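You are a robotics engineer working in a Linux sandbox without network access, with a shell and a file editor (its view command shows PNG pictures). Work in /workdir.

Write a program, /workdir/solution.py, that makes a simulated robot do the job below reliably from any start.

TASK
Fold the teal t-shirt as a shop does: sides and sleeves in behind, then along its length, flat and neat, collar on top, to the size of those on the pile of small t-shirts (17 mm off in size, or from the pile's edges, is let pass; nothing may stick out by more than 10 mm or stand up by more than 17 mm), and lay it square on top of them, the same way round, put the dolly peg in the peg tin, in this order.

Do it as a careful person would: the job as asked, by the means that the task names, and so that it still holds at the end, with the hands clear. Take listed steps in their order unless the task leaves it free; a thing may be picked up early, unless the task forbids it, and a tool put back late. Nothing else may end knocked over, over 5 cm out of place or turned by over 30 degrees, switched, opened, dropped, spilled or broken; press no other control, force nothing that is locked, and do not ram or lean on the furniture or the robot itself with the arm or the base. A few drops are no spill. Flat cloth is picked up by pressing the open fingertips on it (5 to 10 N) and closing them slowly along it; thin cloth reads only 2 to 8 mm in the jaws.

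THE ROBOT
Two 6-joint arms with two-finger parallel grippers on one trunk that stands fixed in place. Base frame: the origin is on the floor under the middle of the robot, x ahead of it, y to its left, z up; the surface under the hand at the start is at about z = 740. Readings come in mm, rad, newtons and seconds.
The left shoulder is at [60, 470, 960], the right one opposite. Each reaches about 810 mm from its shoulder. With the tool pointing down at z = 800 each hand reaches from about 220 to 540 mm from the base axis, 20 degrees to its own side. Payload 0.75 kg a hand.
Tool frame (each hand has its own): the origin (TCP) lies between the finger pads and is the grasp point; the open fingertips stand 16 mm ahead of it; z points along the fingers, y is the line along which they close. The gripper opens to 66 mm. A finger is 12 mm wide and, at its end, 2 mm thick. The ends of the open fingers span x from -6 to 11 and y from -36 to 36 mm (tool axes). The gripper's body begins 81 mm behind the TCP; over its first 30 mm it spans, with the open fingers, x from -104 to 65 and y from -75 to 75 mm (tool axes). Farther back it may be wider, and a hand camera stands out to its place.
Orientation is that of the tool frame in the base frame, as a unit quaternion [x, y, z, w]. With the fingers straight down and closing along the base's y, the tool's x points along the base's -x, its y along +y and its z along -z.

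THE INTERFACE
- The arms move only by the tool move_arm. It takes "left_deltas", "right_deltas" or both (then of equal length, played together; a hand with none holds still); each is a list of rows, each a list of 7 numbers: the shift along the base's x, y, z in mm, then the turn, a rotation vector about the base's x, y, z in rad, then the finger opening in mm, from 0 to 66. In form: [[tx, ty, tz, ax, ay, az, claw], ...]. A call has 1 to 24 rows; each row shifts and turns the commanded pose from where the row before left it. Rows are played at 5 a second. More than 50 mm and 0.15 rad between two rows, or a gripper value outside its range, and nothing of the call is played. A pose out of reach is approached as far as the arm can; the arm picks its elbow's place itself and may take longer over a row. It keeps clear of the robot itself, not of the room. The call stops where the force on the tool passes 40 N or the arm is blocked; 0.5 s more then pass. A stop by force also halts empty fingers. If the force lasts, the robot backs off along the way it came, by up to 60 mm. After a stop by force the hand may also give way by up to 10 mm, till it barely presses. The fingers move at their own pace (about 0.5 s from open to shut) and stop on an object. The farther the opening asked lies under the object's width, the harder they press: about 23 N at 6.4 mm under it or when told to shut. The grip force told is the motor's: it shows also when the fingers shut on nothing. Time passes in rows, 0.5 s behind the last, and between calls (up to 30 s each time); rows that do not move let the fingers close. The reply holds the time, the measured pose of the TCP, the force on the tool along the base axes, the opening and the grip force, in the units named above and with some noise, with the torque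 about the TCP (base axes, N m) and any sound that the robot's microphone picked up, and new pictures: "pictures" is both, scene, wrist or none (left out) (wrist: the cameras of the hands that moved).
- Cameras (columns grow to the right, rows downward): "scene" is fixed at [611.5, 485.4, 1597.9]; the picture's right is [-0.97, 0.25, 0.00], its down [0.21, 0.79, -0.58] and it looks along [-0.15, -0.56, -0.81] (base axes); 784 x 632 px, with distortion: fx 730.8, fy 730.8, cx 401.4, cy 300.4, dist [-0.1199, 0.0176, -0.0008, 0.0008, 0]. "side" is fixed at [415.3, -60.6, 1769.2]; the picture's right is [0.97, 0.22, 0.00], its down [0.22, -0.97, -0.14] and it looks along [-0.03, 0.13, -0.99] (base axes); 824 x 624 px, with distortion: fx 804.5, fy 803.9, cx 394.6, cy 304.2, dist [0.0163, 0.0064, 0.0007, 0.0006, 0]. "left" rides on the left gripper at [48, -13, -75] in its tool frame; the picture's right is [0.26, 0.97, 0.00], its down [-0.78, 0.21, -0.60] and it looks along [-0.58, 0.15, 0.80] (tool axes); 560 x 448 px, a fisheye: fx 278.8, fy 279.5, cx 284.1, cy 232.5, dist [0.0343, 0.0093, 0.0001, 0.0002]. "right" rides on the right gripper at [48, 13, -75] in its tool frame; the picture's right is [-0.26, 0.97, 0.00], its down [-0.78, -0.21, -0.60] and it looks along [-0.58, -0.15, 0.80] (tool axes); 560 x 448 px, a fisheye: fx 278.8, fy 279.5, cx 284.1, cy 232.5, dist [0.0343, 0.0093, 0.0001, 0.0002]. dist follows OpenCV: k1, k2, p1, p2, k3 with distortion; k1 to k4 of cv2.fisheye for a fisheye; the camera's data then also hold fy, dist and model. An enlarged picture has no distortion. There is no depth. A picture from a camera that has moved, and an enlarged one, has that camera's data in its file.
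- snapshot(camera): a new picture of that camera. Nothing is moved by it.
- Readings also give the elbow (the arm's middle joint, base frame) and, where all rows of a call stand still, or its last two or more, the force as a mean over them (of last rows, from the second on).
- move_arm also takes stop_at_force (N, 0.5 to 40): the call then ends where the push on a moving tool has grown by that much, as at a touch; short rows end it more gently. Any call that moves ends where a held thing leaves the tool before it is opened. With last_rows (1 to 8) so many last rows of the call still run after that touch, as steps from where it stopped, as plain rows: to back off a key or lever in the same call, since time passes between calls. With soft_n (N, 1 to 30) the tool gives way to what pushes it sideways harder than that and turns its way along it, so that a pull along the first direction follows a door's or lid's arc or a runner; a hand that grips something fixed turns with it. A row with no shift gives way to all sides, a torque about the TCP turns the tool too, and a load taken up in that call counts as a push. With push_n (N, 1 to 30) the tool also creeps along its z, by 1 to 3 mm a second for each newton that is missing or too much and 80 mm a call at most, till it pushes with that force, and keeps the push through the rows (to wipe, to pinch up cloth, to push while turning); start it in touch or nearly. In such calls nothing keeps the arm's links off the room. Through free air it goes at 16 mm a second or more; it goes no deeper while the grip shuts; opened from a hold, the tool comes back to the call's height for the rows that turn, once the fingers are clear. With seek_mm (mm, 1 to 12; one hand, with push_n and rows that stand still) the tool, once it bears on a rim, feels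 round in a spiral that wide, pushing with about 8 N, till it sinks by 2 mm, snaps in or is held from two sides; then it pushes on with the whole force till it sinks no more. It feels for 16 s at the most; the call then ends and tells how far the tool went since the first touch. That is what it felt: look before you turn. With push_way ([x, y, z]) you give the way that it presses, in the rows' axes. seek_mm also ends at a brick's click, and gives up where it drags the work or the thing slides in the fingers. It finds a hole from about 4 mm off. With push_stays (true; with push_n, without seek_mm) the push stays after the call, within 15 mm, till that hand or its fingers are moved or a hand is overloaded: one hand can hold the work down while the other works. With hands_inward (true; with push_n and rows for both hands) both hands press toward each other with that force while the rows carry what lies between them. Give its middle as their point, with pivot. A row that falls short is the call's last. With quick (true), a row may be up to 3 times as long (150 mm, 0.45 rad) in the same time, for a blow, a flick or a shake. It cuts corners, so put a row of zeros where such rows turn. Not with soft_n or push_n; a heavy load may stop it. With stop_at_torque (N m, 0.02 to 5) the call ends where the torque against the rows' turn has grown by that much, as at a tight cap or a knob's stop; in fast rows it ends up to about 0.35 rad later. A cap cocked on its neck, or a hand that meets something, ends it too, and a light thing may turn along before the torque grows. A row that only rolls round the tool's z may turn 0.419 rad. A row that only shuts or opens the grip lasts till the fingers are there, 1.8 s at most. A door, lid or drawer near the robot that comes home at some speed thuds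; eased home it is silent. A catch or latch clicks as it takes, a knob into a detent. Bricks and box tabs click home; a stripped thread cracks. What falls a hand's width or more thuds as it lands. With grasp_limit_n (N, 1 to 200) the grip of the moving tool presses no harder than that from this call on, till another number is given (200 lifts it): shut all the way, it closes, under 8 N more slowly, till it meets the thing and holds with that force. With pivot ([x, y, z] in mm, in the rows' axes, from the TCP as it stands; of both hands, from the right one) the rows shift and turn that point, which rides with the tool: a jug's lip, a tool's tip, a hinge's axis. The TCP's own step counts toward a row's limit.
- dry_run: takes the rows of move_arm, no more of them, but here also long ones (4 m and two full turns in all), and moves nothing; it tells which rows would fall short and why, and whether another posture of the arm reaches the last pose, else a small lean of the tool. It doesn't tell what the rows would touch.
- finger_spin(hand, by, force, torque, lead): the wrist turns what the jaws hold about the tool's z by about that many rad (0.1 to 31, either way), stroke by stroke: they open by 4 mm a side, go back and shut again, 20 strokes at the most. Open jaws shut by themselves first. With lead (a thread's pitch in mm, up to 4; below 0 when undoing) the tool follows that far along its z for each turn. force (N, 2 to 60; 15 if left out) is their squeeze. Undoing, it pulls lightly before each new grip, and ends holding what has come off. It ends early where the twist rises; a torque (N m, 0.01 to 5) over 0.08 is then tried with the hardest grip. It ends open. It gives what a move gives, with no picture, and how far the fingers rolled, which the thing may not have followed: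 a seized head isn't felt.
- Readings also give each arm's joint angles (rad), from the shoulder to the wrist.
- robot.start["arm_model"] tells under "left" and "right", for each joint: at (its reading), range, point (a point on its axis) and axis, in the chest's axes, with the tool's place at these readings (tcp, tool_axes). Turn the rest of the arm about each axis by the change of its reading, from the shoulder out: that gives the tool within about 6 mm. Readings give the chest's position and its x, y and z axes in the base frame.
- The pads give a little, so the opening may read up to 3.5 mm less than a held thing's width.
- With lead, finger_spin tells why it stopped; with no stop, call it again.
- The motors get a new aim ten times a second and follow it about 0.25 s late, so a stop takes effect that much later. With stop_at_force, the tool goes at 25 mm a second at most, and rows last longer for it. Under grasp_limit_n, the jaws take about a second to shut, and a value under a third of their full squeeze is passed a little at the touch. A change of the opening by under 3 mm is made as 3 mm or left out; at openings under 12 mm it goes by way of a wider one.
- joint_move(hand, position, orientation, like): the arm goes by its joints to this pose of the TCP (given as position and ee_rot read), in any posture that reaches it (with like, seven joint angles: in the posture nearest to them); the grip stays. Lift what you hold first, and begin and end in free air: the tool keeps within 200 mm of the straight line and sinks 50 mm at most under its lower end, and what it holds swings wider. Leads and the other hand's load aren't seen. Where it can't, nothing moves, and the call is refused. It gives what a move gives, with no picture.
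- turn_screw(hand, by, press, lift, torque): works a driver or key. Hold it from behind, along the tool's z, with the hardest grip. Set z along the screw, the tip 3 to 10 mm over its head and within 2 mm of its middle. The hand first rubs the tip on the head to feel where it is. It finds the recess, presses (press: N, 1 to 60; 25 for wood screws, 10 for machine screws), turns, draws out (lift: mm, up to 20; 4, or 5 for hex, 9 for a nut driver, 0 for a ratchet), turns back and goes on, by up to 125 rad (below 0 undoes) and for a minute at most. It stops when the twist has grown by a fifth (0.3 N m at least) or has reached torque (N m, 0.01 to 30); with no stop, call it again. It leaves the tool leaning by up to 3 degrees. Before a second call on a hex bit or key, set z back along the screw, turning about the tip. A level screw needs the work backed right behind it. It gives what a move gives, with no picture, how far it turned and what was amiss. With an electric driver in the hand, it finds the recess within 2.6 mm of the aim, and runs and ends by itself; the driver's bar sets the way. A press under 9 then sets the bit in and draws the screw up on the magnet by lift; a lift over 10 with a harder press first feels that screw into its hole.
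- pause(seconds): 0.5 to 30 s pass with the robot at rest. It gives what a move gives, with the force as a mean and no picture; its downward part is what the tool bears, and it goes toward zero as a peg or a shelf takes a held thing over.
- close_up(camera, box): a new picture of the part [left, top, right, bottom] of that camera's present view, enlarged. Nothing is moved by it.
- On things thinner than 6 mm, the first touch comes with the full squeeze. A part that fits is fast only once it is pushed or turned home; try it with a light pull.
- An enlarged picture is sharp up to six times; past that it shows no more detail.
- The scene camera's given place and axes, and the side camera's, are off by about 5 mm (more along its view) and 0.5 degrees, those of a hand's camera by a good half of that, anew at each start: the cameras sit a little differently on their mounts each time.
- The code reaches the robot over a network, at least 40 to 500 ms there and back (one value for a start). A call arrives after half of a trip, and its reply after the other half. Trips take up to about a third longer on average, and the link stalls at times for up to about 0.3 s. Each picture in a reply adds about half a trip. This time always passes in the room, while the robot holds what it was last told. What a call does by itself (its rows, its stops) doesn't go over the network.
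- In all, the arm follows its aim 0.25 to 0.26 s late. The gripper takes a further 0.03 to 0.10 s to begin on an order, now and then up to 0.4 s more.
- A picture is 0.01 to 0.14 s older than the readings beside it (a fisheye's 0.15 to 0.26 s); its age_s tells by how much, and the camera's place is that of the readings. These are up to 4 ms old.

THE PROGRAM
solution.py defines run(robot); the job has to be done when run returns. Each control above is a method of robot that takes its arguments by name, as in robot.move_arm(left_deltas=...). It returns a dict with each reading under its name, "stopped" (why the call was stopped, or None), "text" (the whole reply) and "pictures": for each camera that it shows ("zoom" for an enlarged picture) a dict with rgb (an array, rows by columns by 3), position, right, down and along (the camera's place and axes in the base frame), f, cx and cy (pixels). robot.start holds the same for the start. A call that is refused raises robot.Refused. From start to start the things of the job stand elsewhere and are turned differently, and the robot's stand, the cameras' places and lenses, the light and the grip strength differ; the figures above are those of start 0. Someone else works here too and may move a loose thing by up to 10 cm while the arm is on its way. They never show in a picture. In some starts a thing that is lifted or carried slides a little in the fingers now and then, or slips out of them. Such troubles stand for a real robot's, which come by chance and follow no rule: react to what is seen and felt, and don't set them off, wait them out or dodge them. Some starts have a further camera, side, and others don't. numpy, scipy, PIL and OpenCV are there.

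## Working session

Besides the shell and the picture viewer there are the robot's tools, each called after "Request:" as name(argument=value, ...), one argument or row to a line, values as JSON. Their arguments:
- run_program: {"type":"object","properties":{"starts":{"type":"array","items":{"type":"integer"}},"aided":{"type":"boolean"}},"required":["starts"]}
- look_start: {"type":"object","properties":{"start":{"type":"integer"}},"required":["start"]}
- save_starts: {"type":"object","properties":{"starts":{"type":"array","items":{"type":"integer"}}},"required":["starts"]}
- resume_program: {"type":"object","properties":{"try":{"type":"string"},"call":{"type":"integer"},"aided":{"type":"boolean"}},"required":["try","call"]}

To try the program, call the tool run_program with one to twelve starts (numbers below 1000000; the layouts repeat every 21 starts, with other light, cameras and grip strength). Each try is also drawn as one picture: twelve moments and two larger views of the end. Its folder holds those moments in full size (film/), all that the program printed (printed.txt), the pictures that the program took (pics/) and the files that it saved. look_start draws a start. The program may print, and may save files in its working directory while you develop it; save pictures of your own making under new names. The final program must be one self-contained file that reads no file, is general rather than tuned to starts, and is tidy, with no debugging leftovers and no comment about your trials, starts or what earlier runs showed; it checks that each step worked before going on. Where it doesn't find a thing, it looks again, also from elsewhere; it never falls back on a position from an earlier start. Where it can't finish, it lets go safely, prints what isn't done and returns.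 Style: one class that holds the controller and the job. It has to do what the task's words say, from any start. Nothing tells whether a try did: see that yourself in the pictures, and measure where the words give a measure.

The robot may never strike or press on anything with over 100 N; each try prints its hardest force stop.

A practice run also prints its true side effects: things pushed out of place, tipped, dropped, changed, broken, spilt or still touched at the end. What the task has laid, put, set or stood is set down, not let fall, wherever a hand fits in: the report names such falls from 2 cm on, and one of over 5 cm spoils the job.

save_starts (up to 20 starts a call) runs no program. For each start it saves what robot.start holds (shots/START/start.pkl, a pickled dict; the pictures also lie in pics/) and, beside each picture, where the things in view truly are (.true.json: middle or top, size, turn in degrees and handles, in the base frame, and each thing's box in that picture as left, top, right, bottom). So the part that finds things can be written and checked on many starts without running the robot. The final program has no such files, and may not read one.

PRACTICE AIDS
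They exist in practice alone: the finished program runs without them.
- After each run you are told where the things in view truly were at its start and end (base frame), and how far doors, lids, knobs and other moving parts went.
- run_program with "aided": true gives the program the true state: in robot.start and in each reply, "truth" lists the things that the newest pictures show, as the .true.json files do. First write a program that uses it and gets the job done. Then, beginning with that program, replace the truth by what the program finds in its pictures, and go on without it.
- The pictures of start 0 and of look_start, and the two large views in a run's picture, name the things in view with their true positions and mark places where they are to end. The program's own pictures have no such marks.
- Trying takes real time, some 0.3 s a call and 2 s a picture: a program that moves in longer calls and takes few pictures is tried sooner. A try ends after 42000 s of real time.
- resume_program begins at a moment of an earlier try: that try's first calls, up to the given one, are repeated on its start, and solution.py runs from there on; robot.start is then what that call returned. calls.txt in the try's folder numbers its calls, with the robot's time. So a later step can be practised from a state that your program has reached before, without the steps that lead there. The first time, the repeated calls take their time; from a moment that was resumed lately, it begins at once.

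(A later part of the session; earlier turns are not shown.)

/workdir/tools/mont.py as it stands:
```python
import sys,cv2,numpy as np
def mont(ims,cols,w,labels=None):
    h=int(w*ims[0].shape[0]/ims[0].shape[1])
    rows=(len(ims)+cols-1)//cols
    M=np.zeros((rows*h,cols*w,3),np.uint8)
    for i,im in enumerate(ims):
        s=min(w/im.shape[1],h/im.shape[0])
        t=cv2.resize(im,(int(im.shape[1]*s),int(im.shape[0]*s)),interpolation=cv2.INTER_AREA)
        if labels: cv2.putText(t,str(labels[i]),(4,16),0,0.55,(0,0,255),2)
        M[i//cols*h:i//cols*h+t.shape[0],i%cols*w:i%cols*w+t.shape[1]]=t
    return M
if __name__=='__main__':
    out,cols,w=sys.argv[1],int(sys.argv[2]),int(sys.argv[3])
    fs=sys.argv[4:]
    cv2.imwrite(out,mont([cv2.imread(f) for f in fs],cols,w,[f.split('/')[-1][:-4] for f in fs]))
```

View /workdir/view/m1.png

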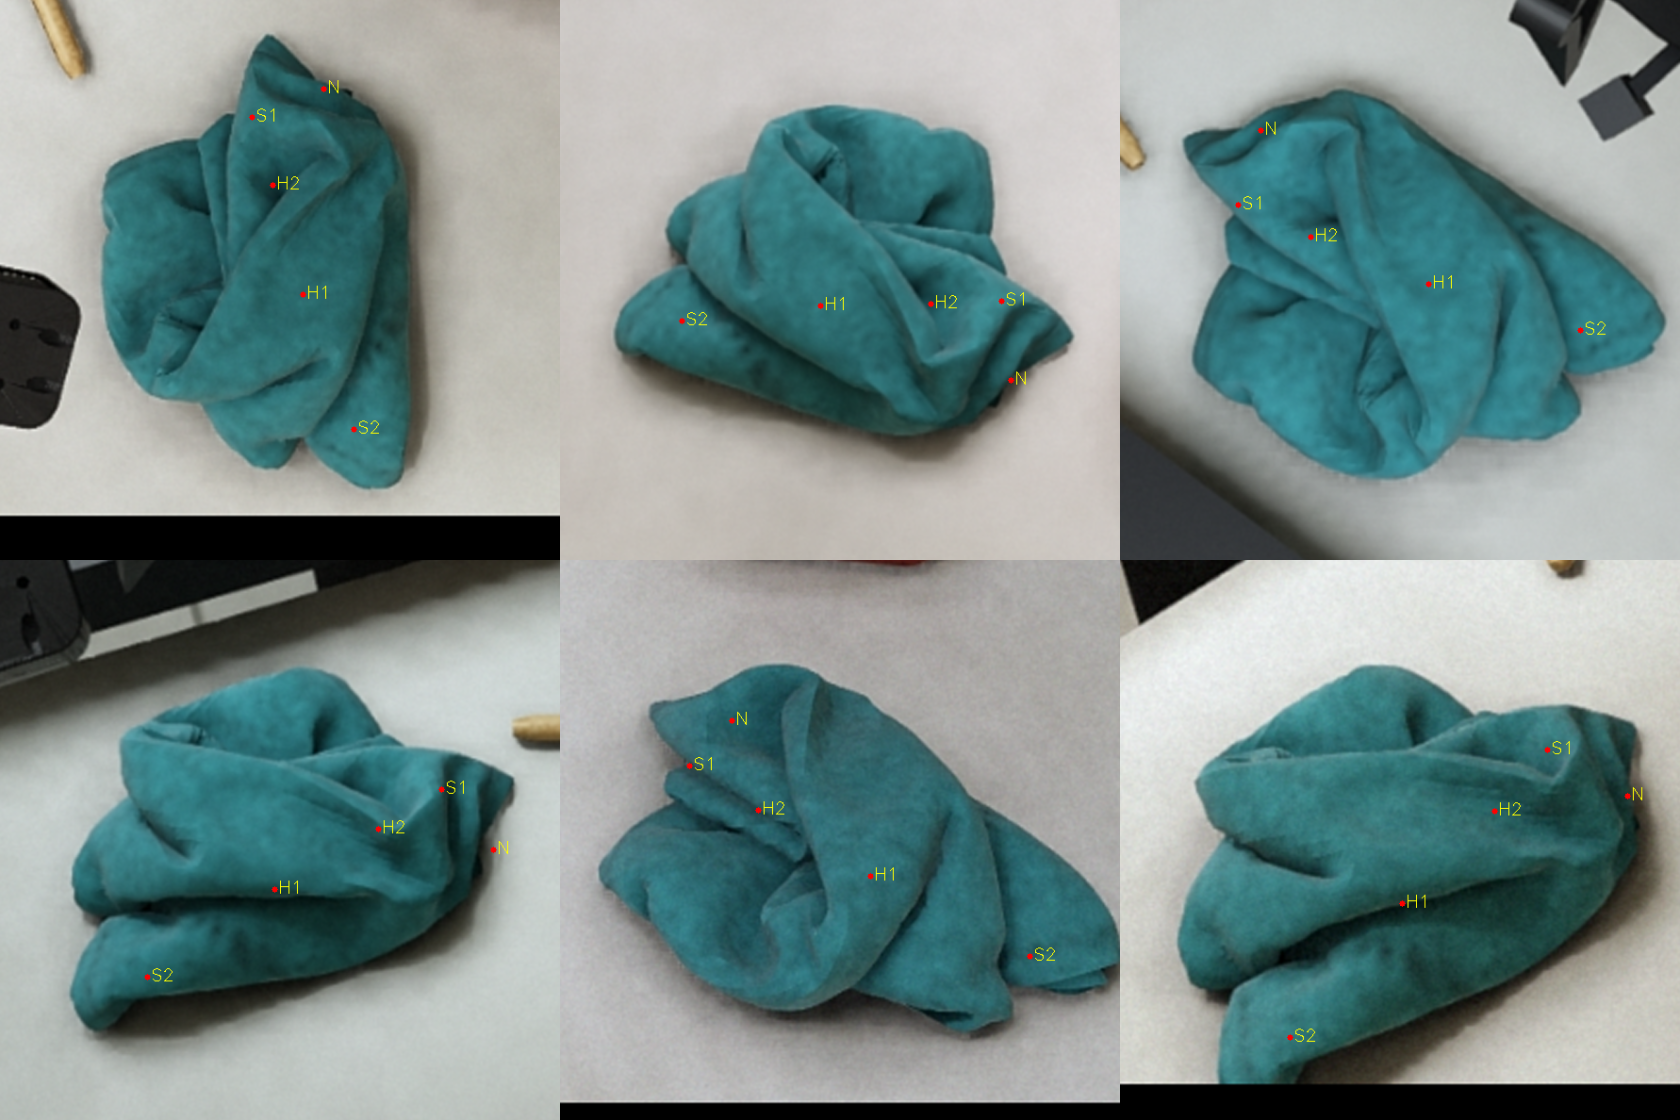

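```bash
cd /workdir; cat > lib.py <<'E'
import numpy as np, time, pickle, cv2, os
from scipy.spatial.transform import Rotation as Rot
from cam import Cam
np.set_printoptions(precision=1,suppress=True,linewidth=200)
TABLE=740.
SH={'left':np.array([60,470,960.]),'right':np.array([60,-470,960.])}
HANDS=('left','right')
A=lambda *a: np.array(a,float)
def unit(v): v=np.asarray(v,float); return v/max(np.linalg.norm(v),1e-9)
def wrap(a,p=2*np.pi): return (a+p/2)%p-p/2
def ang(v): return np.arctan2(v[1],v[0])
def toolR(yaw,tilt=0.,roll=0.):
    f=A(np.cos(yaw),np.sin(yaw),0); y=A(-f[1],f[0],0); z=np.sin(tilt)*f-np.cos(tilt)*A(0,0,1)
    return np.column_stack([np.cross(y,z),y,z])@Rot.from_rotvec([0,0,roll]).as_matrix()
def frame(P):
    R=toolR(*P[3:6]); return P[:3]-16*R[:,2],R
def radial(h,p): d=np.asarray(p)[:2]-SH[h][:2]; return np.arctan2(d[1],d[0])
def ik(h,p,R):
    w=p-199.7*R[:,2]-SH[h]; d=np.linalg.norm(w); r=np.hypot(w[0],w[1])
    L1,L2=305.9,300.
    dd=min(d,L1+L2-.01)
    el=np.arctan2(w[2],r)
    a1=el+np.arccos(np.clip((L1*L1+dd*dd-L2*L2)/(2*L1*dd),-1,1)); a2=el-np.arccos(np.clip((L2*L2+dd*dd-L1*L1)/(2*L2*dd),-1,1))
    f=A(w[0]/r,w[1]/r,0); fore=np.cos(a2)*f+A(0,0,np.sin(a2))
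    pitch=np.arccos(np.clip(fore@R[:,2],-1,1))
    ax=unit(np.cross(fore,R[:,2])); lat=A(-f[1],f[0],0)
    q4=np.arctan2(np.cross(lat,ax)@fore,lat@ax)
    q6=np.arctan2(np.cross(ax,R[:,1])@R[:,2],ax@R[:,1])
    return L1+L2-d,pitch,q6,np.pi/2-a1,q4
def ok(h,P,m=10):
    s,pi,q6,q2,q4=ik(h,*frame(P))
    return s>m and .2<pi<2.12 and abs(q6)<2.95 and -1.7<q2<1.2 and abs(q4)<1.9
def pose(h,tip,yaw=None,t0=0.,roll=0.,m=12,tmax=2.):
    yaw=radial(h,tip) if yaw is None else yaw
    for t in np.arange(t0,tmax,.03):
        P=A(*tip,yaw,t,roll)
        if ok(h,P,m): return P
    return None
def across(h,tip,close,tmax=.8,t0=0.,m=12):
    """pose at tip with the closing axis as near as possible to the angle close"""
    r=radial(h,tip); d=wrap(close+np.pi/2-r,np.pi)
    for u in np.linspace(1,0,11):
        P=pose(h,tip,r+d*u,tmax=tmax,t0=t0,m=m)
        if P is not None: return P
LOG=[None]
def say(*a):
    if LOG[0] is None: LOG[0]=open('out.txt','a')
    print(*a,file=LOG[0],flush=True)
class Bot:
    def __init__(s,robot):
        s.r=robot; s.last=robot.start; s.log=[]; s.cmd={}; s.P={}; s.grip={}; s.n=0; s.truth={}
        s.start=int(os.getcwd().split('start')[-1].split('_')[0])
        s.note(robot.start,'start',{},0)
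        for h in SH:
            s.sync(h); s.grip[h]=66. if s.last[h+'_finger_gap']>60 else (0. if s.last[h+'_gripper_force']>5 else s.last[h+'_finger_gap'])
            p,R=s.cmd[h]; tip=p+16*R[:,2]; yaw=ang(R[:,1])-np.pi/2; r=radial(h,tip); yaw=r+wrap(yaw-r)
            s.P[h]=A(*tip,yaw,np.arctan2(R[:2,2]@[np.cos(yaw),np.sin(yaw)],-R[2,2]),0)
    def read(s,h): return np.array(s.last[h+'_position']),Rot.from_quat(s.last[h+'_ee_rot']).as_matrix()
    def tip(s,h): p,R=s.read(h); return p+16*R[:,2]
    def sync(s,h):
        s.cmd[h]=s.read(h)
        if h in s.P: s.P[h]=A(*s.tip(h),*s.P[h][3:])
    def note(s,r,name,kw,dt):
        if 'left_position' in r: s.last=r
        for t in r.get('truth',[]) or []: s.truth[t['name']+('_top' if 'top' in t else '')]=t
        e={k:v for k,v in r.items() if k!='pictures'}; e['call']=(name,kw); e['n']=s.n; e['dt']=dt; e['cmd']=dict(s.cmd)
        e['pics']={}
        for c,p in r.get('pictures',{}).items():
            e['pics'][c]={k:v for k,v in p.items() if k!='rgb'}; e['pics'][c]['file']=f'p{s.n:03d}_{c}.jpg'
            cv2.imwrite(e['pics'][c]['file'],p['rgb'][:,:,::-1],[cv2.IMWRITE_JPEG_QUALITY,98,cv2.IMWRITE_JPEG_SAMPLING_FACTOR,cv2.IMWRITE_JPEG_SAMPLING_FACTOR_444])
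        s.log.append(e); pickle.dump(s.log,open('log.pkl','wb'))
    def call(s,name,**kw):
        t=time.time(); r=getattr(s.r,name)(**kw); s.n+=1; s.note(r,name,kw,time.time()-t)
        if name=='move_arm':
            o=f"#{s.n} t={r['time_s']} real={time.time()-t:.0f}"
            for h in SH:
                if h+'_deltas' in kw: o+=f" {h[0]}:{s.tip(h)} e={np.array(r[h+'_position'])-s.cmd[h][0]} F={np.array(r[h+'_wrist_force'])} gap={r[h+'_finger_gap']}"
            say(o)
            x=[l for l in r['text'].split('\n') if not l.startswith(('left_','right_','chest','time','left joints','right joints','stops so'))]
            if x: say('    ',x)
        return r
    def path(s,W,step=45,rot=.14,**kw):
        """W: hand -> list of (pose,grip[,step])"""
        rows={h:[] for h in W}; ends={h:[] for h in W}; P={h:s.P[h] for h in W}; cur={h:s.cmd[h] for h in W}
        for i in range(len(next(iter(W.values())))):
            Q={h:P[h] if W[h][i][0] is None else W[h][i][0] for h in W}; st=min(W[h][i][2] if len(W[h][i])>2 else step for h in W)
            for n in range(1,200):
                seg={}; good=True
                for h in W:
                    c=cur[h]; seg[h]=[]
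                    for k in range(1,n+1):
                        X=P[h]+(Q[h]-P[h])*k/n
                        if k<n and not ok(h,X,3):
                            Y=pose(h,X[:3],X[3],X[4],X[5],m=3,tmax=X[4]+.5); X=X if Y is None else Y
                        f=frame(X); d=f[0]-c[0]; a=Rot.from_matrix(f[1]@c[1].T).as_rotvec(); c=f
                        if np.linalg.norm(d)>st+.01 or np.linalg.norm(a)>rot: good=False; break
                        seg[h].append((d,a,f,X))
                    if not good: break
                if good: break
            else: raise RuntimeError('no path')
            for h in W:
                if W[h][i][1] is not None: s.grip[h]=W[h][i][1]
                for d,a,f,X in seg[h]: rows[h].append([*map(float,d),*map(float,a),float(s.grip[h])]); ends[h].append((f,X))
                cur[h]=f; P[h]=Q[h]
        N=len(next(iter(rows.values()))); pics=kw.pop('pictures',None)
        for i in range(0,N,24):
            k=dict(kw)
            if pics and i+24>=N: k['pictures']=pics
            for h in W: k[h+'_deltas']=rows[h][i:i+24]; s.cmd[h],s.P[h]=ends[h][min(i+24,N)-1]
            r=s.call('move_arm',**k)
            if r['stopped'] or 'push_n' in kw:
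                for h in W:
                    if r['stopped']: s.P[h]=min(ends[h][i:i+24],key=lambda e:np.linalg.norm(e[0][0]-s.read(h)[0]))[1]
                    s.sync(h)
                if r['stopped']: break
        return r
    def go(s,h,P=None,g=None,**kw): return s.path({h:[(P,g)]},**kw)
    def snap(s,*cams):
        return [s.call('snapshot',camera=c)['pictures'][c] for c in cams]
    def shirt(s):
        t=s.truth['teal t-shirt']; say('   shirt',t['own_corners'],t['neck'],t['lies_open'],t['top_z'],{k:v for k,v in t.items() if k not in('own_corners','neck','lies_open','top_z','name','centre','corners','box')}); return np.array(t['own_corners']+[t['neck']])
    # ---- cloth
    def at(s,h,tip,t0=None):
        """same heading as now, at another place"""
        P=s.P[h]; r=radial(h,tip); d=P[3]-r
        for u in np.linspace(1,0,11):
            Q=pose(h,tip,r+d*u,t0=0 if t0 is None else t0,tmax=np.interp(tip[2],[745,850,1100],[.8,1.1,2.]))
            if Q is not None: return Q
        say('UNREACHABLE',h,tip); return A(*tip,r,.8,0)
    def pinch(s,G,g=50,z=TABLE,push=6,pic=None):
        """G: hand -> (xy, closing angle)"""
        W={}
        for h,(xy,close) in G.items():
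            P=across(h,A(*xy,z+100),close,m=5,tmax=.85)
            if P is None: say('UNREACHABLE pinch',h,xy); P=A(*xy,z+100,radial(h,xy),.85,0)
            Q=pose(h,A(*xy,z),P[3],P[4],m=5); Q=P if Q is None else Q; P[4]=Q[4]
            up=s.P[h].copy(); up[2]=max(up[2],z+100)
            W[h]=[(up,g),(P,g),(A(*xy,z+8,*P[3:]),g,35)]
        s.path(W,pictures=pic)
        s.path({h:[(None,g),(None,g),(None,0)] for h in G},push_n=push,push_way=[0,0,-1],pictures=pic)
    def carry(s,T,step=45,**kw):
        return s.path({h:[(s.at(h,A(*t)),None) for t in L] for h,L in T.items()},step=step,**kw)
    def release(s,hs,g=40,up=110,**kw):
        s.path({h:[(None,g),(s.P[h]+A(0,0,up,0,0,0),g)] for h in hs},**kw)
    def look(s,c=(450,-30),cams=('scene','side')):
        s.path({'left':[(pose('left',(300,470,1080)),66)],'right':[(pose('right',(300,-470,1080)),66)]}); s.snap(*cams); return s.shirt()
E
cat > solution.py <<'E'
import sys; sys.path.insert(0,'/workdir')
from lib import *
def run(robot):
    b=Bot(robot); K=b.shirt(); t=b.truth['teal t-shirt']; c=np.array(t['centre'])[:2]; v=b.start//21
    a=ang(K[4,:2]-c)-ang(A(5,115)); R=np.array([[np.cos(a),-np.sin(a)],[np.sin(a),np.cos(a)]])
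    tipA=c+R@A(-22,122); tipB=c+R@A(80,-85)
    b.pinch({'left':(tipA,ang(tipA-c)+np.pi/2),'right':(tipB,ang(tipB-c)+np.pi/2)},g=60,pic='wrist')
    y0=-30; x0=470
    b.carry({h:[b.P[h][:3]+A(0,0,100),(x0,y0+sg*100,1180)] for h,sg in(('left',1),('right',-1))},pictures='scene'); b.shirt()
    if v%3==0:
        for w in (115,130,145,160,175): b.carry({h:[(x0,y0+sg*w,1180)] for h,sg in(('left',1),('right',-1))},step=8)
    else:
        b.carry({h:[(x0,y0+sg*190,1180)] for h,sg in(('left',1),('right',-1))},step=10,stop_at_force=(6,10)[v%3-1])
    b.snap('scene'); b.shirt()
    w=min(np.linalg.norm(b.tip('left')-b.tip('right'))/2,150)-5
    b.carry({h:[(590,y0+sg*w,1150),(570,y0+sg*w,1090),(380,y0+sg*w,800),(310,y0+sg*w,755)] for h,sg in(('left',1),('right',-1))})
    b.release(HANDS); K=b.look()
    S=sorted([K[2,:2],K[3,:2]],key=lambda p:-p[1]); c=np.array(b.truth['teal t-shirt']['centre'])[:2]
    G={h:(p+unit(c-p)*15,ang(c-p)+np.pi/2) for h,p in zip(HANDS,S)}
    b.pinch(G,g=50,pic='wrist')
    b.carry({h:[b.P[h][:3]+A(0,0,100),(x0,y0+sg*170,1180)] for h,sg in(('left',1),('right',-1))}); b.shirt()
    b.carry({h:[(x0,y0+sg*280,1180)] for h,sg in(('left',1),('right',-1))},step=10,stop_at_force=7,pictures='scene'); b.shirt()
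    w=np.linalg.norm(b.tip('left')-b.tip('right'))/2-5
    b.carry({h:[(640,y0+sg*w,1150),(620,y0+sg*w,1060),(380,y0+sg*w,800),(310,y0+sg*w,755)] for h,sg in(('left',1),('right',-1))})
    b.release(HANDS); K=b.look()
    b.go('right',pose('right',(400,-120,1150),t0=.2,roll=-1.5)); b.snap('right')
E
```

```text
(no output)
```

Request:
run_program(
  starts=[7,28,49,12,33,54,6,27,21],
  aided=true,
)

```text
start 7: the program crashed; ended at 31 s after 16 calls; force stops 0; side effects: none; picture: runs/007_start7/film.png
truly, at the start (base frame, mm): teal t-shirt middle [522.0, -88.0, 766.0], its own corners (two of the hem, then the upper outer ends) [[540.0, -90.0, 741.0], [495.0, -42.0, 741.0], [465.0, -12.0, 745.0], [602.0, -145.0, 741.0]], the middle of its top edge [496.0, 24.0, 741.0], 24% lying open; dolly peg middle [338.0, 143.0, 747.0], turned 146.0 degrees; peg tin top [586.0, 206.0, 744.0], turned -104.0 degrees; peg tin middle [586.0, 206.0, 765.0], turned -104.0 degrees
truly, at the end (base frame, mm): teal t-shirt middle [539.0, -105.0, 759.0], its own corners (two of the hem, then the upper outer ends) [[541.0, -88.0, 741.0], [484.0, -39.0, 741.0], [439.0, -11.0, 745.0], [663.0, -204.0, 741.0]], the middle of its top edge [587.0, -9.0, 742.0], 33% lying open; dolly peg middle [338.0, 143.0, 747.0], turned 146.0 degrees; peg tin top [586.0, 206.0, 744.0], turned -104.0 degrees; peg tin middle [586.0, 206.0, 765.0], turned -104.0 degrees; folded orange t-shirt middle [509.0, -618.0, 792.0], turned -68.0 degrees; folded grey t-shirt middle [520.0, -620.0, 771.0], turned -67.0 degrees; folded yellow t-shirt middle [512.0, -615.0, 750.0], turned -69.0 degrees
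Traceback (most recent call last):
  File "solution.py", line 21, in run
    b.carry({h:[b.P[h][:3]+A(0,0,100),(x0,y0+sg*170,1180)] for h,sg in(('left',1),('right',-1))}); b.shirt()
    ~~~~~~~^^^^^^^^^^^^^^^^^^^^^^^^^^^^^^^^^^^^^^^^^^^^^^^^^^^^^^^^^^^^^^^^^^^^^^^^^^^^^^^^^^^^^^
  File "/workdir/lib.py", line 142, in carry
    return s.path({h:[(s.at(h,A(*t)),None) for t in L] for h,L in T.items()},step=step,**kw)
           ~~~~~~^^^^^^^^^^^^^^^^^^^^^^^^^^^^^^^^^^^^^^^^^^^^^^^^^^^^^^^^^^^^^^^^^^^^^^^^^^^
  File "/workdir/lib.py", line 100, in path
    else: raise RuntimeError('no path')
          ^^^^^^^^^^^^^^^^^^^^^^^^^^^^^
RuntimeError: no path

start 28: the program crashed; ended at 10 s after 5 calls; force stops 0; side effects: child tee is still touched; picture: runs/007_start28/film.png
truly, at the start (base frame, mm): teal t-shirt middle [522.0, -88.0, 766.0], its own corners (two of the hem, then the upper outer ends) [[540.0, -91.0, 741.0], [495.0, -42.0, 741.0], [465.0, -12.0, 745.0], [602.0, -146.0, 741.0]], the middle of its top edge [496.0, 24.0, 741.0], 24% lying open; dolly peg middle [338.0, 143.0, 747.0], turned 146.0 degrees; peg tin top [586.0, 206.0, 744.0], turned -104.0 degrees; peg tin middle [586.0, 206.0, 765.0], turned -104.0 degrees
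truly, at the end (base frame, mm): teal t-shirt middle [517.0, -88.0, 798.0], its own corners (two of the hem, then the upper outer ends) [[542.0, -88.0, 741.0], [491.0, -41.0, 741.0], [460.0, -12.0, 747.0], [584.0, -144.0, 846.0]], the middle of its top edge [486.0, 26.0, 804.0], 19% lying open; dolly peg middle [338.0, 143.0, 747.0], turned 146.0 degrees; peg tin top [586.0, 206.0, 744.0], turned -104.0 degrees; peg tin middle [586.0, 206.0, 765.0], turned -104.0 degrees
Traceback (most recent call last):
  File "solution.py", line 16, in run
    b.carry({h:[(590,y0+sg*w,1150),(570,y0+sg*w,1090),(380,y0+sg*w,800),(310,y0+sg*w,755)] for h,sg in(('left',1),('right',-1))})
    ~~~~~~~^^^^^^^^^^^^^^^^^^^^^^^^^^^^^^^^^^^^^^^^^^^^^^^^^^^^^^^^^^^^^^^^^^^^^^^^^^^^^^^^^^^^^^^^^^^^^^^^^^^^^^^^^^^^^^^^^^^^^^
  File "/workdir/lib.py", line 142, in carry
    return s.path({h:[(s.at(h,A(*t)),None) for t in L] for h,L in T.items()},step=step,**kw)
           ~~~~~~^^^^^^^^^^^^^^^^^^^^^^^^^^^^^^^^^^^^^^^^^^^^^^^^^^^^^^^^^^^^^^^^^^^^^^^^^^^
  File "/workdir/lib.py", line 100, in path
    else: raise RuntimeError('no path')
          ^^^^^^^^^^^^^^^^^^^^^^^^^^^^^
RuntimeError: no path

start 49: the program crashed; ended at 13 s after 5 calls; force stops 0; side effects: child tee is still touched; picture: runs/007_start49/film.png
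truly, at the start (base frame, mm): teal t-shirt middle [522.0, -88.0, 766.0], its own corners (two of the hem, then the upper outer ends) [[540.0, -90.0, 741.0], [495.0, -42.0, 741.0], [465.0, -12.0, 745.0], [602.0, -145.0, 741.0]], the middle of its top edge [496.0, 24.0, 741.0], 24% lying open; dolly peg middle [338.0, 143.0, 747.0], turned 146.0 degrees; peg tin top [586.0, 206.0, 744.0], turned -104.0 degrees; peg tin middle [586.0, 206.0, 765.0], turned -104.0 degrees
truly, at the end (base frame, mm): teal t-shirt middle [521.0, -89.0, 773.0], its own corners (two of the hem, then the upper outer ends) [[542.0, -87.0, 741.0], [493.0, -41.0, 741.0], [463.0, -11.0, 746.0], [598.0, -143.0, 779.0]], the middle of its top edge [481.0, 26.0, 763.0], 20% lying open; dolly peg middle [338.0, 143.0, 747.0], turned 146.0 degrees; peg tin top [586.0, 206.0, 744.0], turned -104.0 degrees; peg tin middle [586.0, 206.0, 765.0], turned -104.0 degrees
Traceback (most recent call last):
  File "solution.py", line 16, in run
    b.carry({h:[(590,y0+sg*w,1150),(570,y0+sg*w,1090),(380,y0+sg*w,800),(310,y0+sg*w,755)] for h,sg in(('left',1),('right',-1))})
    ~~~~~~~^^^^^^^^^^^^^^^^^^^^^^^^^^^^^^^^^^^^^^^^^^^^^^^^^^^^^^^^^^^^^^^^^^^^^^^^^^^^^^^^^^^^^^^^^^^^^^^^^^^^^^^^^^^^^^^^^^^^^^
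  File "/workdir/lib.py", line 142, in carry
    return s.path({h:[(s.at(h,A(*t)),None) for t in L] for h,L in T.items()},step=step,**kw)
           ~~~~~~^^^^^^^^^^^^^^^^^^^^^^^^^^^^^^^^^^^^^^^^^^^^^^^^^^^^^^^^^^^^^^^^^^^^^^^^^^^
  File "/workdir/lib.py", line 100, in path
    else: raise RuntimeError('no path')
          ^^^^^^^^^^^^^^^^^^^^^^^^^^^^^
RuntimeError: no path

start 12: the program crashed; ended at 0 s after 0 calls; force stops 0; side effects: none; picture: runs/007_start12/film.png
truly, at the start (base frame, mm): teal t-shirt middle [408.0, -40.0, 766.0], its own corners (two of the hem, then the upper outer ends) [[427.0, -41.0, 741.0], [379.0, 5.0, 741.0], [348.0, 33.0, 745.0], [492.0, -92.0, 741.0]], the middle of its top edge [376.0, 71.0, 741.0], 24% lying open; dolly peg middle [336.0, 236.0, 747.0], turned 1.0 degrees; peg tin top [575.0, 234.0, 744.0], turned -88.0 degrees; peg tin middle [575.0, 234.0, 765.0], turned -88.0 degrees
truly, at the end (base frame, mm): teal t-shirt middle [408.0, -40.0, 766.0], its own corners (two of the hem, then the upper outer ends) [[427.0, -41.0, 741.0], [379.0, 5.0, 741.0], [348.0, 33.0, 745.0], [492.0, -92.0, 741.0]], the middle of its top edge [376.0, 71.0, 741.0], 24% lying open; dolly peg middle [336.0, 236.0, 747.0], turned 1.0 degrees; peg tin top [575.0, 234.0, 744.0], turned -88.0 degrees; peg tin middle [575.0, 234.0, 765.0], turned -88.0 degrees
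Traceback (most recent call last):
  File "solution.py", line 7, in run
    b.pinch({'left':(tipA,ang(tipA-c)+np.pi/2),'right':(tipB,ang(tipB-c)+np.pi/2)},g=60,pic='wrist')
    ~~~~~~~^^^^^^^^^^^^^^^^^^^^^^^^^^^^^^^^^^^^^^^^^^^^^^^^^^^^^^^^^^^^^^^^^^^^^^^^^^^^^^^^^^^^^^^^^
  File "/workdir/lib.py", line 139, in pinch
    s.path(W,pictures=pic)
    ~~~~~~^^^^^^^^^^^^^^^^
  File "/workdir/lib.py", line 100, in path
    else: raise RuntimeError('no path')
          ^^^^^^^^^^^^^^^^^^^^^^^^^^^^^
RuntimeError: no path

start 33: the program crashed; ended at 24 s after 11 calls; force stops 1, the hardest at 41 N; side effects: none; picture: runs/007_start33/film.png
truly, at the start (base frame, mm): teal t-shirt middle [408.0, -39.0, 766.0], its own corners (two of the hem, then the upper outer ends) [[427.0, -41.0, 741.0], [379.0, 5.0, 741.0], [348.0, 34.0, 745.0], [492.0, -92.0, 741.0]], the middle of its top edge [376.0, 71.0, 741.0], 24% lying open; dolly peg middle [336.0, 236.0, 747.0], turned 1.0 degrees; peg tin top [575.0, 234.0, 744.0], turned -88.0 degrees; peg tin middle [575.0, 234.0, 765.0], turned -88.0 degrees
truly, at the end (base frame, mm): teal t-shirt middle [403.0, -11.0, 757.0], its own corners (two of the hem, then the upper outer ends) [[508.0, -173.0, 745.0], [581.0, 61.0, 742.0], [405.0, 47.0, 741.0], [309.0, -119.0, 751.0]], the middle of its top edge [334.0, 66.0, 766.0], 45% lying open; dolly peg middle [336.0, 236.0, 747.0], turned 1.0 degrees; peg tin top [575.0, 234.0, 744.0], turned -88.0 degrees; peg tin middle [575.0, 234.0, 765.0], turned -88.0 degrees
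Traceback (most recent call last):
  File "solution.py", line 20, in run
    b.pinch(G,g=50,pic='wrist')
    ~~~~~~~^^^^^^^^^^^^^^^^^^^^
  File "/workdir/lib.py", line 140, in pinch
    s.path({h:[(None,g),(None,g),(None,0)] for h in G},push_n=push,push_way=[0,0,-1],pictures=pic)
    ~~~~~~^^^^^^^^^^^^^^^^^^^^^^^^^^^^^^^^^^^^^^^^^^^^^^^^^^^^^^^^^^^^^^^^^^^^^^^^^^^^^^^^^^^^^^^^
  File "/workdir/lib.py", line 100, in path
    else: raise RuntimeError('no path')
          ^^^^^^^^^^^^^^^^^^^^^^^^^^^^^
RuntimeError: no path

start 54: the program crashed; ended at 0 s after 0 calls; force stops 0; side effects: none; picture: runs/007_start54/film.png
truly, at the start (base frame, mm): teal t-shirt middle [408.0, -40.0, 766.0], its own corners (two of the hem, then the upper outer ends) [[427.0, -41.0, 741.0], [379.0, 5.0, 741.0], [348.0, 33.0, 745.0], [492.0, -92.0, 741.0]], the middle of its top edge [376.0, 71.0, 741.0], 24% lying open; dolly peg middle [336.0, 236.0, 747.0], turned 1.0 degrees; peg tin top [575.0, 234.0, 744.0], turned -88.0 degrees; peg tin middle [575.0, 234.0, 765.0], turned -88.0 degrees
truly, at the end (base frame, mm): teal t-shirt middle [408.0, -40.0, 766.0], its own corners (two of the hem, then the upper outer ends) [[427.0, -41.0, 741.0], [379.0, 5.0, 741.0], [348.0, 33.0, 745.0], [492.0, -92.0, 741.0]], the middle of its top edge [376.0, 71.0, 741.0], 24% lying open; dolly peg middle [336.0, 236.0, 747.0], turned 1.0 degrees; peg tin top [575.0, 234.0, 744.0], turned -88.0 degrees; peg tin middle [575.0, 234.0, 765.0], turned -88.0 degrees
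Traceback (most recent call last):
  File "solution.py", line 7, in run
    b.pinch({'left':(tipA,ang(tipA-c)+np.pi/2),'right':(tipB,ang(tipB-c)+np.pi/2)},g=60,pic='wrist')
    ~~~~~~~^^^^^^^^^^^^^^^^^^^^^^^^^^^^^^^^^^^^^^^^^^^^^^^^^^^^^^^^^^^^^^^^^^^^^^^^^^^^^^^^^^^^^^^^^
  File "/workdir/lib.py", line 139, in pinch
    s.path(W,pictures=pic)
    ~~~~~~^^^^^^^^^^^^^^^^
  File "/workdir/lib.py", line 100, in path
    else: raise RuntimeError('no path')
          ^^^^^^^^^^^^^^^^^^^^^^^^^^^^^
RuntimeError: no path

start 6: the program ran to its end; ended at 56 s after 25 calls; force stops 0; side effects: none; picture: runs/007_start6/film.png
truly, at the start (base frame, mm): teal t-shirt middle [494.0, -134.0, 766.0], its own corners (two of the hem, then the upper outer ends) [[512.0, -139.0, 741.0], [475.0, -84.0, 741.0], [451.0, -49.0, 745.0], [564.0, -204.0, 741.0]], the middle of its top edge [488.0, -19.0, 741.0], 24% lying open; dolly peg middle [295.0, 24.0, 747.0], turned -158.0 degrees; peg tin top [654.0, 105.0, 744.0], turned -112.0 degrees; peg tin middle [654.0, 105.0, 765.0], turned -112.0 degrees
truly, at the end (base frame, mm): teal t-shirt middle [383.0, 10.0, 750.0], its own corners (two of the hem, then the upper outer ends) [[589.0, -113.0, 743.0], [571.0, 118.0, 742.0], [309.0, 132.0, 752.0], [282.0, -202.0, 766.0]], the middle of its top edge [305.0, 22.0, 743.0], 66% lying open; dolly peg middle [285.0, 26.0, 747.0], turned -165.0 degrees; peg tin top [654.0, 105.0, 744.0], turned -112.0 degrees

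start 27: the program ran to its end; ended at 57 s after 21 calls; force stops 0; side effects: none; picture: runs/007_start27/film.png
truly, at the start (base frame, mm): teal t-shirt middle [494.0, -134.0, 766.0], its own corners (two of the hem, then the upper outer ends) [[512.0, -139.0, 741.0], [475.0, -84.0, 741.0], [452.0, -49.0, 745.0], [564.0, -204.0, 741.0]], the middle of its top edge [488.0, -19.0, 741.0], 24% lying open; dolly peg middle [295.0, 24.0, 747.0], turned -158.0 degrees; peg tin top [654.0, 105.0, 744.0], turned -112.0 degrees; peg tin middle [654.0, 105.0, 765.0], turned -112.0 degrees
truly, at the end (base frame, mm): teal t-shirt middle [413.0, -33.0, 749.0], its own corners (two of the hem, then the upper outer ends) [[598.0, -194.0, 742.0], [609.0, 64.0, 768.0], [329.0, 187.0, 742.0], [330.0, -215.0, 758.0]], the middle of its top edge [330.0, 13.0, 771.0], 70% lying open; dolly peg middle [293.0, 23.0, 747.0], turned -160.0 degrees; peg tin top [654.0, 105.0, 744.0], turned -112.0 degrees

start 21: the program ran to its end; ended at 45 s after 21 calls; force stops 0; side effects: none; picture: runs/007_start21/film.png
truly, at the start (base frame, mm): teal t-shirt middle [537.0, -149.0, 766.0], its own corners (two of the hem, then the upper outer ends) [[555.0, -156.0, 741.0], [524.0, -97.0, 741.0], [503.0, -60.0, 745.0], [600.0, -225.0, 741.0]], the middle of its top edge [542.0, -34.0, 741.0], 24% lying open; dolly peg middle [365.0, -16.0, 747.0], turned -144.0 degrees; peg tin top [659.0, 114.0, 744.0], turned -96.0 degrees; peg tin middle [659.0, 114.0, 765.0], turned -96.0 degrees
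truly, at the end (base frame, mm): teal t-shirt middle [324.0, 52.0, 736.0], its own corners (two of the hem, then the upper outer ends) [[323.0, 95.0, 765.0], [512.0, 115.0, 750.0], [386.0, 176.0, 741.0], [223.0, -79.0, 604.0]], the middle of its top edge [257.0, 123.0, 721.0], 36% lying open; dolly peg middle [364.0, -17.0, 748.0], turned -144.0 degrees; peg tin top [659.0, 114.0, 744.0], turned -96.0 degrees
```

```bash
cd /workdir; cat runs/007_start7/out.txt | cut -c1-260
```

```text
   shirt [[540.0, -90.0, 741.0], [495.0, -42.0, 741.0], [465.0, -12.0, 745.0], [602.0, -145.0, 741.0]] [496.0, 24.0, 741.0] 0.24 813.0 {}
#1 t=3.6 real=13 l:[465.9  25.4 752.2] e=[-1.9  1.9  4.2] F=[ 1.4 -2.2  2.6] gap=60.1 r:[ 615.4 -151.5  748. ] e=[-6.5 -3.1 -0. ] F=[-10.6  -8.9   5.2] gap=60.1
#2 t=10.1 real=141 l:[466.9  24.4 740.9] e=[-1.1  1.  -7.1] F=[-7.1  8.1  9.4] gap=2.3 r:[ 619.5 -149.5  744.5] e=[-2.6 -1.2 -3.7] F=[-3.2  2.   9.9] gap=6.6
#3 t=11.6 real=28 l:[463.1  30.5 780.8] e=[  -3.2  -46.8 -395.6] F=[-5.2  6.6 -1.9] gap=2.3 r:[ 611.  -154.6  773.5] e=[ 144.4  -25.7 -402.7] F=[-0.5 -0.6 -3.1] gap=6.2
     ['left hand out of reach, approached as far as the arm can: row 2 (row 2: the arm would meet the other arm; short by 4.0 mm and 0.0 rad)']
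   shirt [[541.0, -88.0, 741.0], [493.0, -42.0, 741.0], [464.0, -11.0, 746.0], [596.0, -146.0, 771.0]] [483.0, 26.0, 773.0] 0.2 829.0 {}
#4 t=13.1 real=24 l:[460.5  42.9 773.2] e=[  -5.5  -49.5 -403.5] F=[ 11.3 -13.2  -3.8] gap=2.3 r:[ 612.5 -167.1  777.6] e=[ 146.2  -23.2 -398.9] F=[ 9.8  7.5 -5.3] gap=6.2
#5 t=14.3 real=19 l:[461.   56.6 774.7] e=[  -5.1  -50.8 -402.2] F=[ 12.5 -13.7  -4.5] gap=2.3 r:[ 610.6 -178.7  777.7] e=[ 144.6  -20.  -399.1] F=[ 6.6  7.5 -4.4] gap=6.2
#6 t=15.5 real=17 l:[460.4  67.9 778.2] e=[  -5.7  -54.4 -399. ] F=[ 12.  -14.1  -4.2] gap=2.3 r:[ 607.1 -187.3  777.6] e=[ 141.4  -13.9 -399.6] F=[ 4.6  7.6 -4.9] gap=6.2
#7 t=16.7 real=15 l:[458.2  81.4 781.3] e=[  -7.8  -56.  -396.4] F=[ 0.7 -4.7 -4.5] gap=2.3 r:[ 602.4 -193.5  780.1] e=[ 136.9   -5.3 -397.3] F=[11.4 17.5 -3.9] gap=6.6
#8 t=17.9 real=17 l:[458.   89.4 784.4] e=[  -8.2  -62.8 -393.6] F=[ 14.8 -19.4  -3.2] gap=2.0 r:[ 597.6 -200.3  778.2] e=[ 132.4    2.7 -399.5] F=[-3.9 10.8 -5. ] gap=6.6
   shirt [[541.0, -88.0, 741.0], [484.0, -39.0, 741.0], [438.0, -10.0, 744.0], [581.0, -192.0, 780.0]] [470.0, 59.0, 785.0] 0.21 822.0 {}
#10 t=19.8 real=20 l:[549.7  75.2 771.2] e=[237.9 -35.8  15.6] F=[-11.1   7.3   2.1] gap=2.0 r:[ 669.3 -199.7  784.8] e=[352.  -21.4  27.7] F=[-16.3  -5.3   1.9] gap=6.2
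     ['right hand out of reach, approached as far as the arm can: row 3 (row 3: joint 2 at its end (1 is at the shoulder); short by 32.0 mm and 0.122 rad)']
#11 t=22.6 real=28 l:[550.9  79.1 851.9] e=[239.7 -32.2 -13.6] F=[-0.2 -0.1 -5.2] gap=40.2 r:[ 676.2 -211.8  855.9] e=[358.8 -33.2 -11.4] F=[-3.2 -1.3  0.4] gap=40.2
     ['right hand out of reach, approached as far as the arm can: row 4 (row 4: joint 2 at its end (1 is at the shoulder); short by 37.0 mm and 0.0 rad)']
#12 t=25.6 real=2 l:[ 554.9  432.4 1079.9] e=[250.9 -37.6  -0.6] F=[ 0.7  0.3 -4.5] gap=65.9 r:[ 669.5 -500.2 1073.2] e=[361.4 -30.3  -9. ] F=[-13.6   0.9  -6.3] gap=65.9
   shirt [[541.0, -88.0, 741.0], [484.0, -39.0, 741.0], [439.0, -11.0, 745.0], [663.0, -204.0, 741.0]] [587.0, -9.0, 742.0] 0.33 804.0 {}
#15 t=28.5 real=3 l:[ 594.6  286.5 1023.4] e=[143.  305.3 275.2] F=[-12.2   4.9  -3.9] gap=49.9 r:[ 766.8 -424.2 1006.1] e=[ 113.8 -232.6  257.5] F=[-9.8 -2.2 -1.9] gap=49.9
     ['right hand out of reach, approached as far as the arm can: row 5 (row 5: the arm is stretched; short by 11.0 mm and 0.017 rad)']
#16 t=30.6 real=3 l:[ 597.9  283.3 1017. ] e=[146.  302.1 268.7] F=[ 3.9 -0.5  4.2] gap=0.0 r:[ 768.4 -424.2  979.9] e=[ 115.7 -232.5  231.6] F=[13.3  1.5  2.1] gap=0.0
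```

```bash
cd /workdir; rm -f view/m1.png; cat runs/007_start27/out.txt | cut -c1-230; python3 tools/mont.py view/m1.png 3 620 $(ls runs/007_start27/p*_side.jpg) $(ls runs/007_start27/p*_right.jpg | tail -1) $(ls runs/007_start6/p*_side.jpg) $(ls runs/007_start6/p*_right.jpg | tail -1)
```

```text
   shirt [[512.0, -139.0, 741.0], [475.0, -84.0, 741.0], [452.0, -49.0, 745.0], [564.0, -204.0, 741.0]] [488.0, -19.0, 741.0] 0.24 813.0 {}
#1 t=3.7 real=11 l:[457.2 -13.5 752.4] e=[-2.9  1.2  4.4] F=[ 1.6 -2.5  2.5] gap=60.0 r:[ 577.5 -212.4  748.5] e=[-4.3 -1.3  0.5] F=[-16.9  -7.8   1.5] gap=60.0
#2 t=10.0 real=127 l:[456.6 -14.2 742.9] e=[-3.4  0.7 -5.2] F=[-9.2  8.1  9.6] gap=2.8 r:[ 580.  -211.6  740.2] e=[-1.9 -0.6 -7.8] F=[-5.6 -2.3  8.7] gap=4.8
#3 t=13.8 real=69 l:[ 478.4   64.9 1152.4] e=[  8.7  -5.5 -27.2] F=[-2.3  1.  -6.6] gap=2.8 r:[ 474.6 -127.9 1169.5] e=[  4.5   2.  -10.4] F=[ -7.4 -15.5  -4.5] gap=4.8
   shirt [[454.0, -185.0, 873.0], [499.0, -11.0, 776.0], [440.0, 92.0, 969.0], [473.0, -132.0, 1150.0]] [492.0, 60.0, 1138.0] 0.16 1189.0 {}
#4 t=15.0 real=18 l:[ 478.    67.4 1154.1] e=[  7.6 -90.4 -27.5] F=[-3.1  2.7 -3.3] gap=2.8 r:[ 475.2 -127.8 1165.5] e=[  1.7  95.2 -24.1] F=[-3.5 -7.7 -4.1] gap=4.8
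     ["stopped in row 2 (left hand): the force on the tool changed by as much as was asked; the commanded pose now lies on the row's line, as far along as the tool got"]
   shirt [[461.0, -187.0, 870.0], [485.0, -3.0, 776.0], [439.0, 93.0, 971.0], [474.0, -132.0, 1146.0]] [491.0, 62.0, 1139.0] 0.16 1186.0 {}
#6 t=20.4 real=62 l:[305.6  68.3 754.9] e=[-4.4  5.5 -0.1] F=[ 5.3 -7.  -1.7] gap=2.8 r:[ 303.9 -134.5  754.2] e=[ -5.8 -11.   -0.8] F=[ 5.3  7.7 -3.4] gap=4.8
#7 t=22.1 real=17 l:[304.2  68.3 855.7] e=[-5.7  5.2 -9.3] F=[-0.6  0.1 -4. ] gap=39.8 r:[ 302.4 -132.8  860.8] e=[-7.3 -9.4 -4.2] F=[-0.7 -0.1 -4.4] gap=39.8
#8 t=25.0 real=3 l:[ 297.8  468.3 1084. ] e=[-2.1 -1.9  4. ] F=[ 0.7  0.2 -5.1] gap=65.8 r:[ 298.  -472.6 1085.3] e=[-1.6 -2.6  5.3] F=[ 0.1 -0.2 -4.2] gap=65.8
   shirt [[481.0, -174.0, 742.0], [621.0, -28.0, 745.0], [433.0, 88.0, 741.0], [297.0, -127.0, 741.0]] [337.0, 65.0, 764.0] 0.51 802.0 {}
#11 t=29.9 real=6 l:[428.4  75.4 759. ] e=[-2.3  2.5 11. ] F=[ 1.8 -0.9  4.2] gap=49.8 r:[ 307.1 -123.3  763.3] e=[-1.4 -5.9 15.3] F=[1.8 1.6 3.2] gap=49.8
#12 t=36.2 real=77 l:[429.1  73.4 742.1] e=[-1.7  0.7 -5.9] F=[-2.7  2.7  9.2] gap=2.8 r:[ 305.8 -124.7  746.1] e=[-2.6 -7.2 -1.9] F=[-2.7 -5.2  9.3] gap=2.0
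#13 t=39.7 real=38 l:[ 470.9  137.8 1169.7] e=[  1.   -2.4 -10.2] F=[-14.3   5.2 -10. ] gap=2.6 r:[ 470.4 -196.2 1172.8] e=[ 0.5  3.8 -7.2] F=[-12.9  -7.5 -12. ] gap=2.0
   shirt [[507.0, -182.0, 863.0], [503.0, 114.0, 861.0], [486.0, 154.0, 1131.0], [475.0, -202.0, 1146.0]] [436.0, 14.0, 1111.0] 0.24 1181.0 {}
#14 t=41.1 real=14 l:[ 472.1  143.1 1169. ] e=[   2.6 -104.3  -13.3] F=[ 3.8 -1.4  3.5] gap=2.6 r:[ 470.3 -201.4 1171.8] e=[ -1.5 106.9  -8.8] F=[-7.5 -5.5 -6.7] gap=2.0
     ["stopped in row 2 (right hand): the force on the tool changed by as much as was asked; the commanded pose now lies on the row's line, as far along as the tool got"]
   shirt [[485.0, -179.0, 860.0], [479.0, 117.0, 859.0], [487.0, 159.0, 1130.0], [475.0, -206.0, 1146.0]] [438.0, 11.0, 1114.0] 0.2 1181.0 {}
#15 t=46.8 real=60 l:[305.3 138.8 762. ] e=[-4.7  1.7  7. ] F=[ 2.3 -4.1  1.5] gap=2.6 r:[ 311.6 -198.   759.1] e=[ 1.4 -0.8  4.1] F=[3.1 2.9 1.2] gap=2.0
#16 t=48.5 real=14 l:[301.5 140.8 857.5] e=[-8.2  3.3 -7.5] F=[-0.3 -0.5 -4.3] gap=39.6 r:[ 307.1 -202.7  855.9] e=[-2.8 -5.  -9.1] F=[-0.1 -0.5 -6.3] gap=40.0
#17 t=51.8 real=2 l:[ 296.3  468.8 1082.1] e=[-3.4 -1.4  2.1] F=[ 0.3  0.5 -4.2] gap=65.6 r:[ 301.2 -468.2 1077.7] e=[ 1.4  1.9 -2.3] F=[ 0.5  0.5 -4.3] gap=66.0
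   shirt [[598.0, -194.0, 742.0], [609.0, 64.0, 768.0], [329.0, 187.0, 742.0], [330.0, -215.0, 758.0]] [330.0, 13.0, 771.0] 0.7 779.0 {}
#20 t=56.5 real=3 r:[ 401.6 -121.7 1150.3] e=[ 1.8 -1.8  0.3] F=[-10.8  -9.4 -11. ] gap=66.0
```

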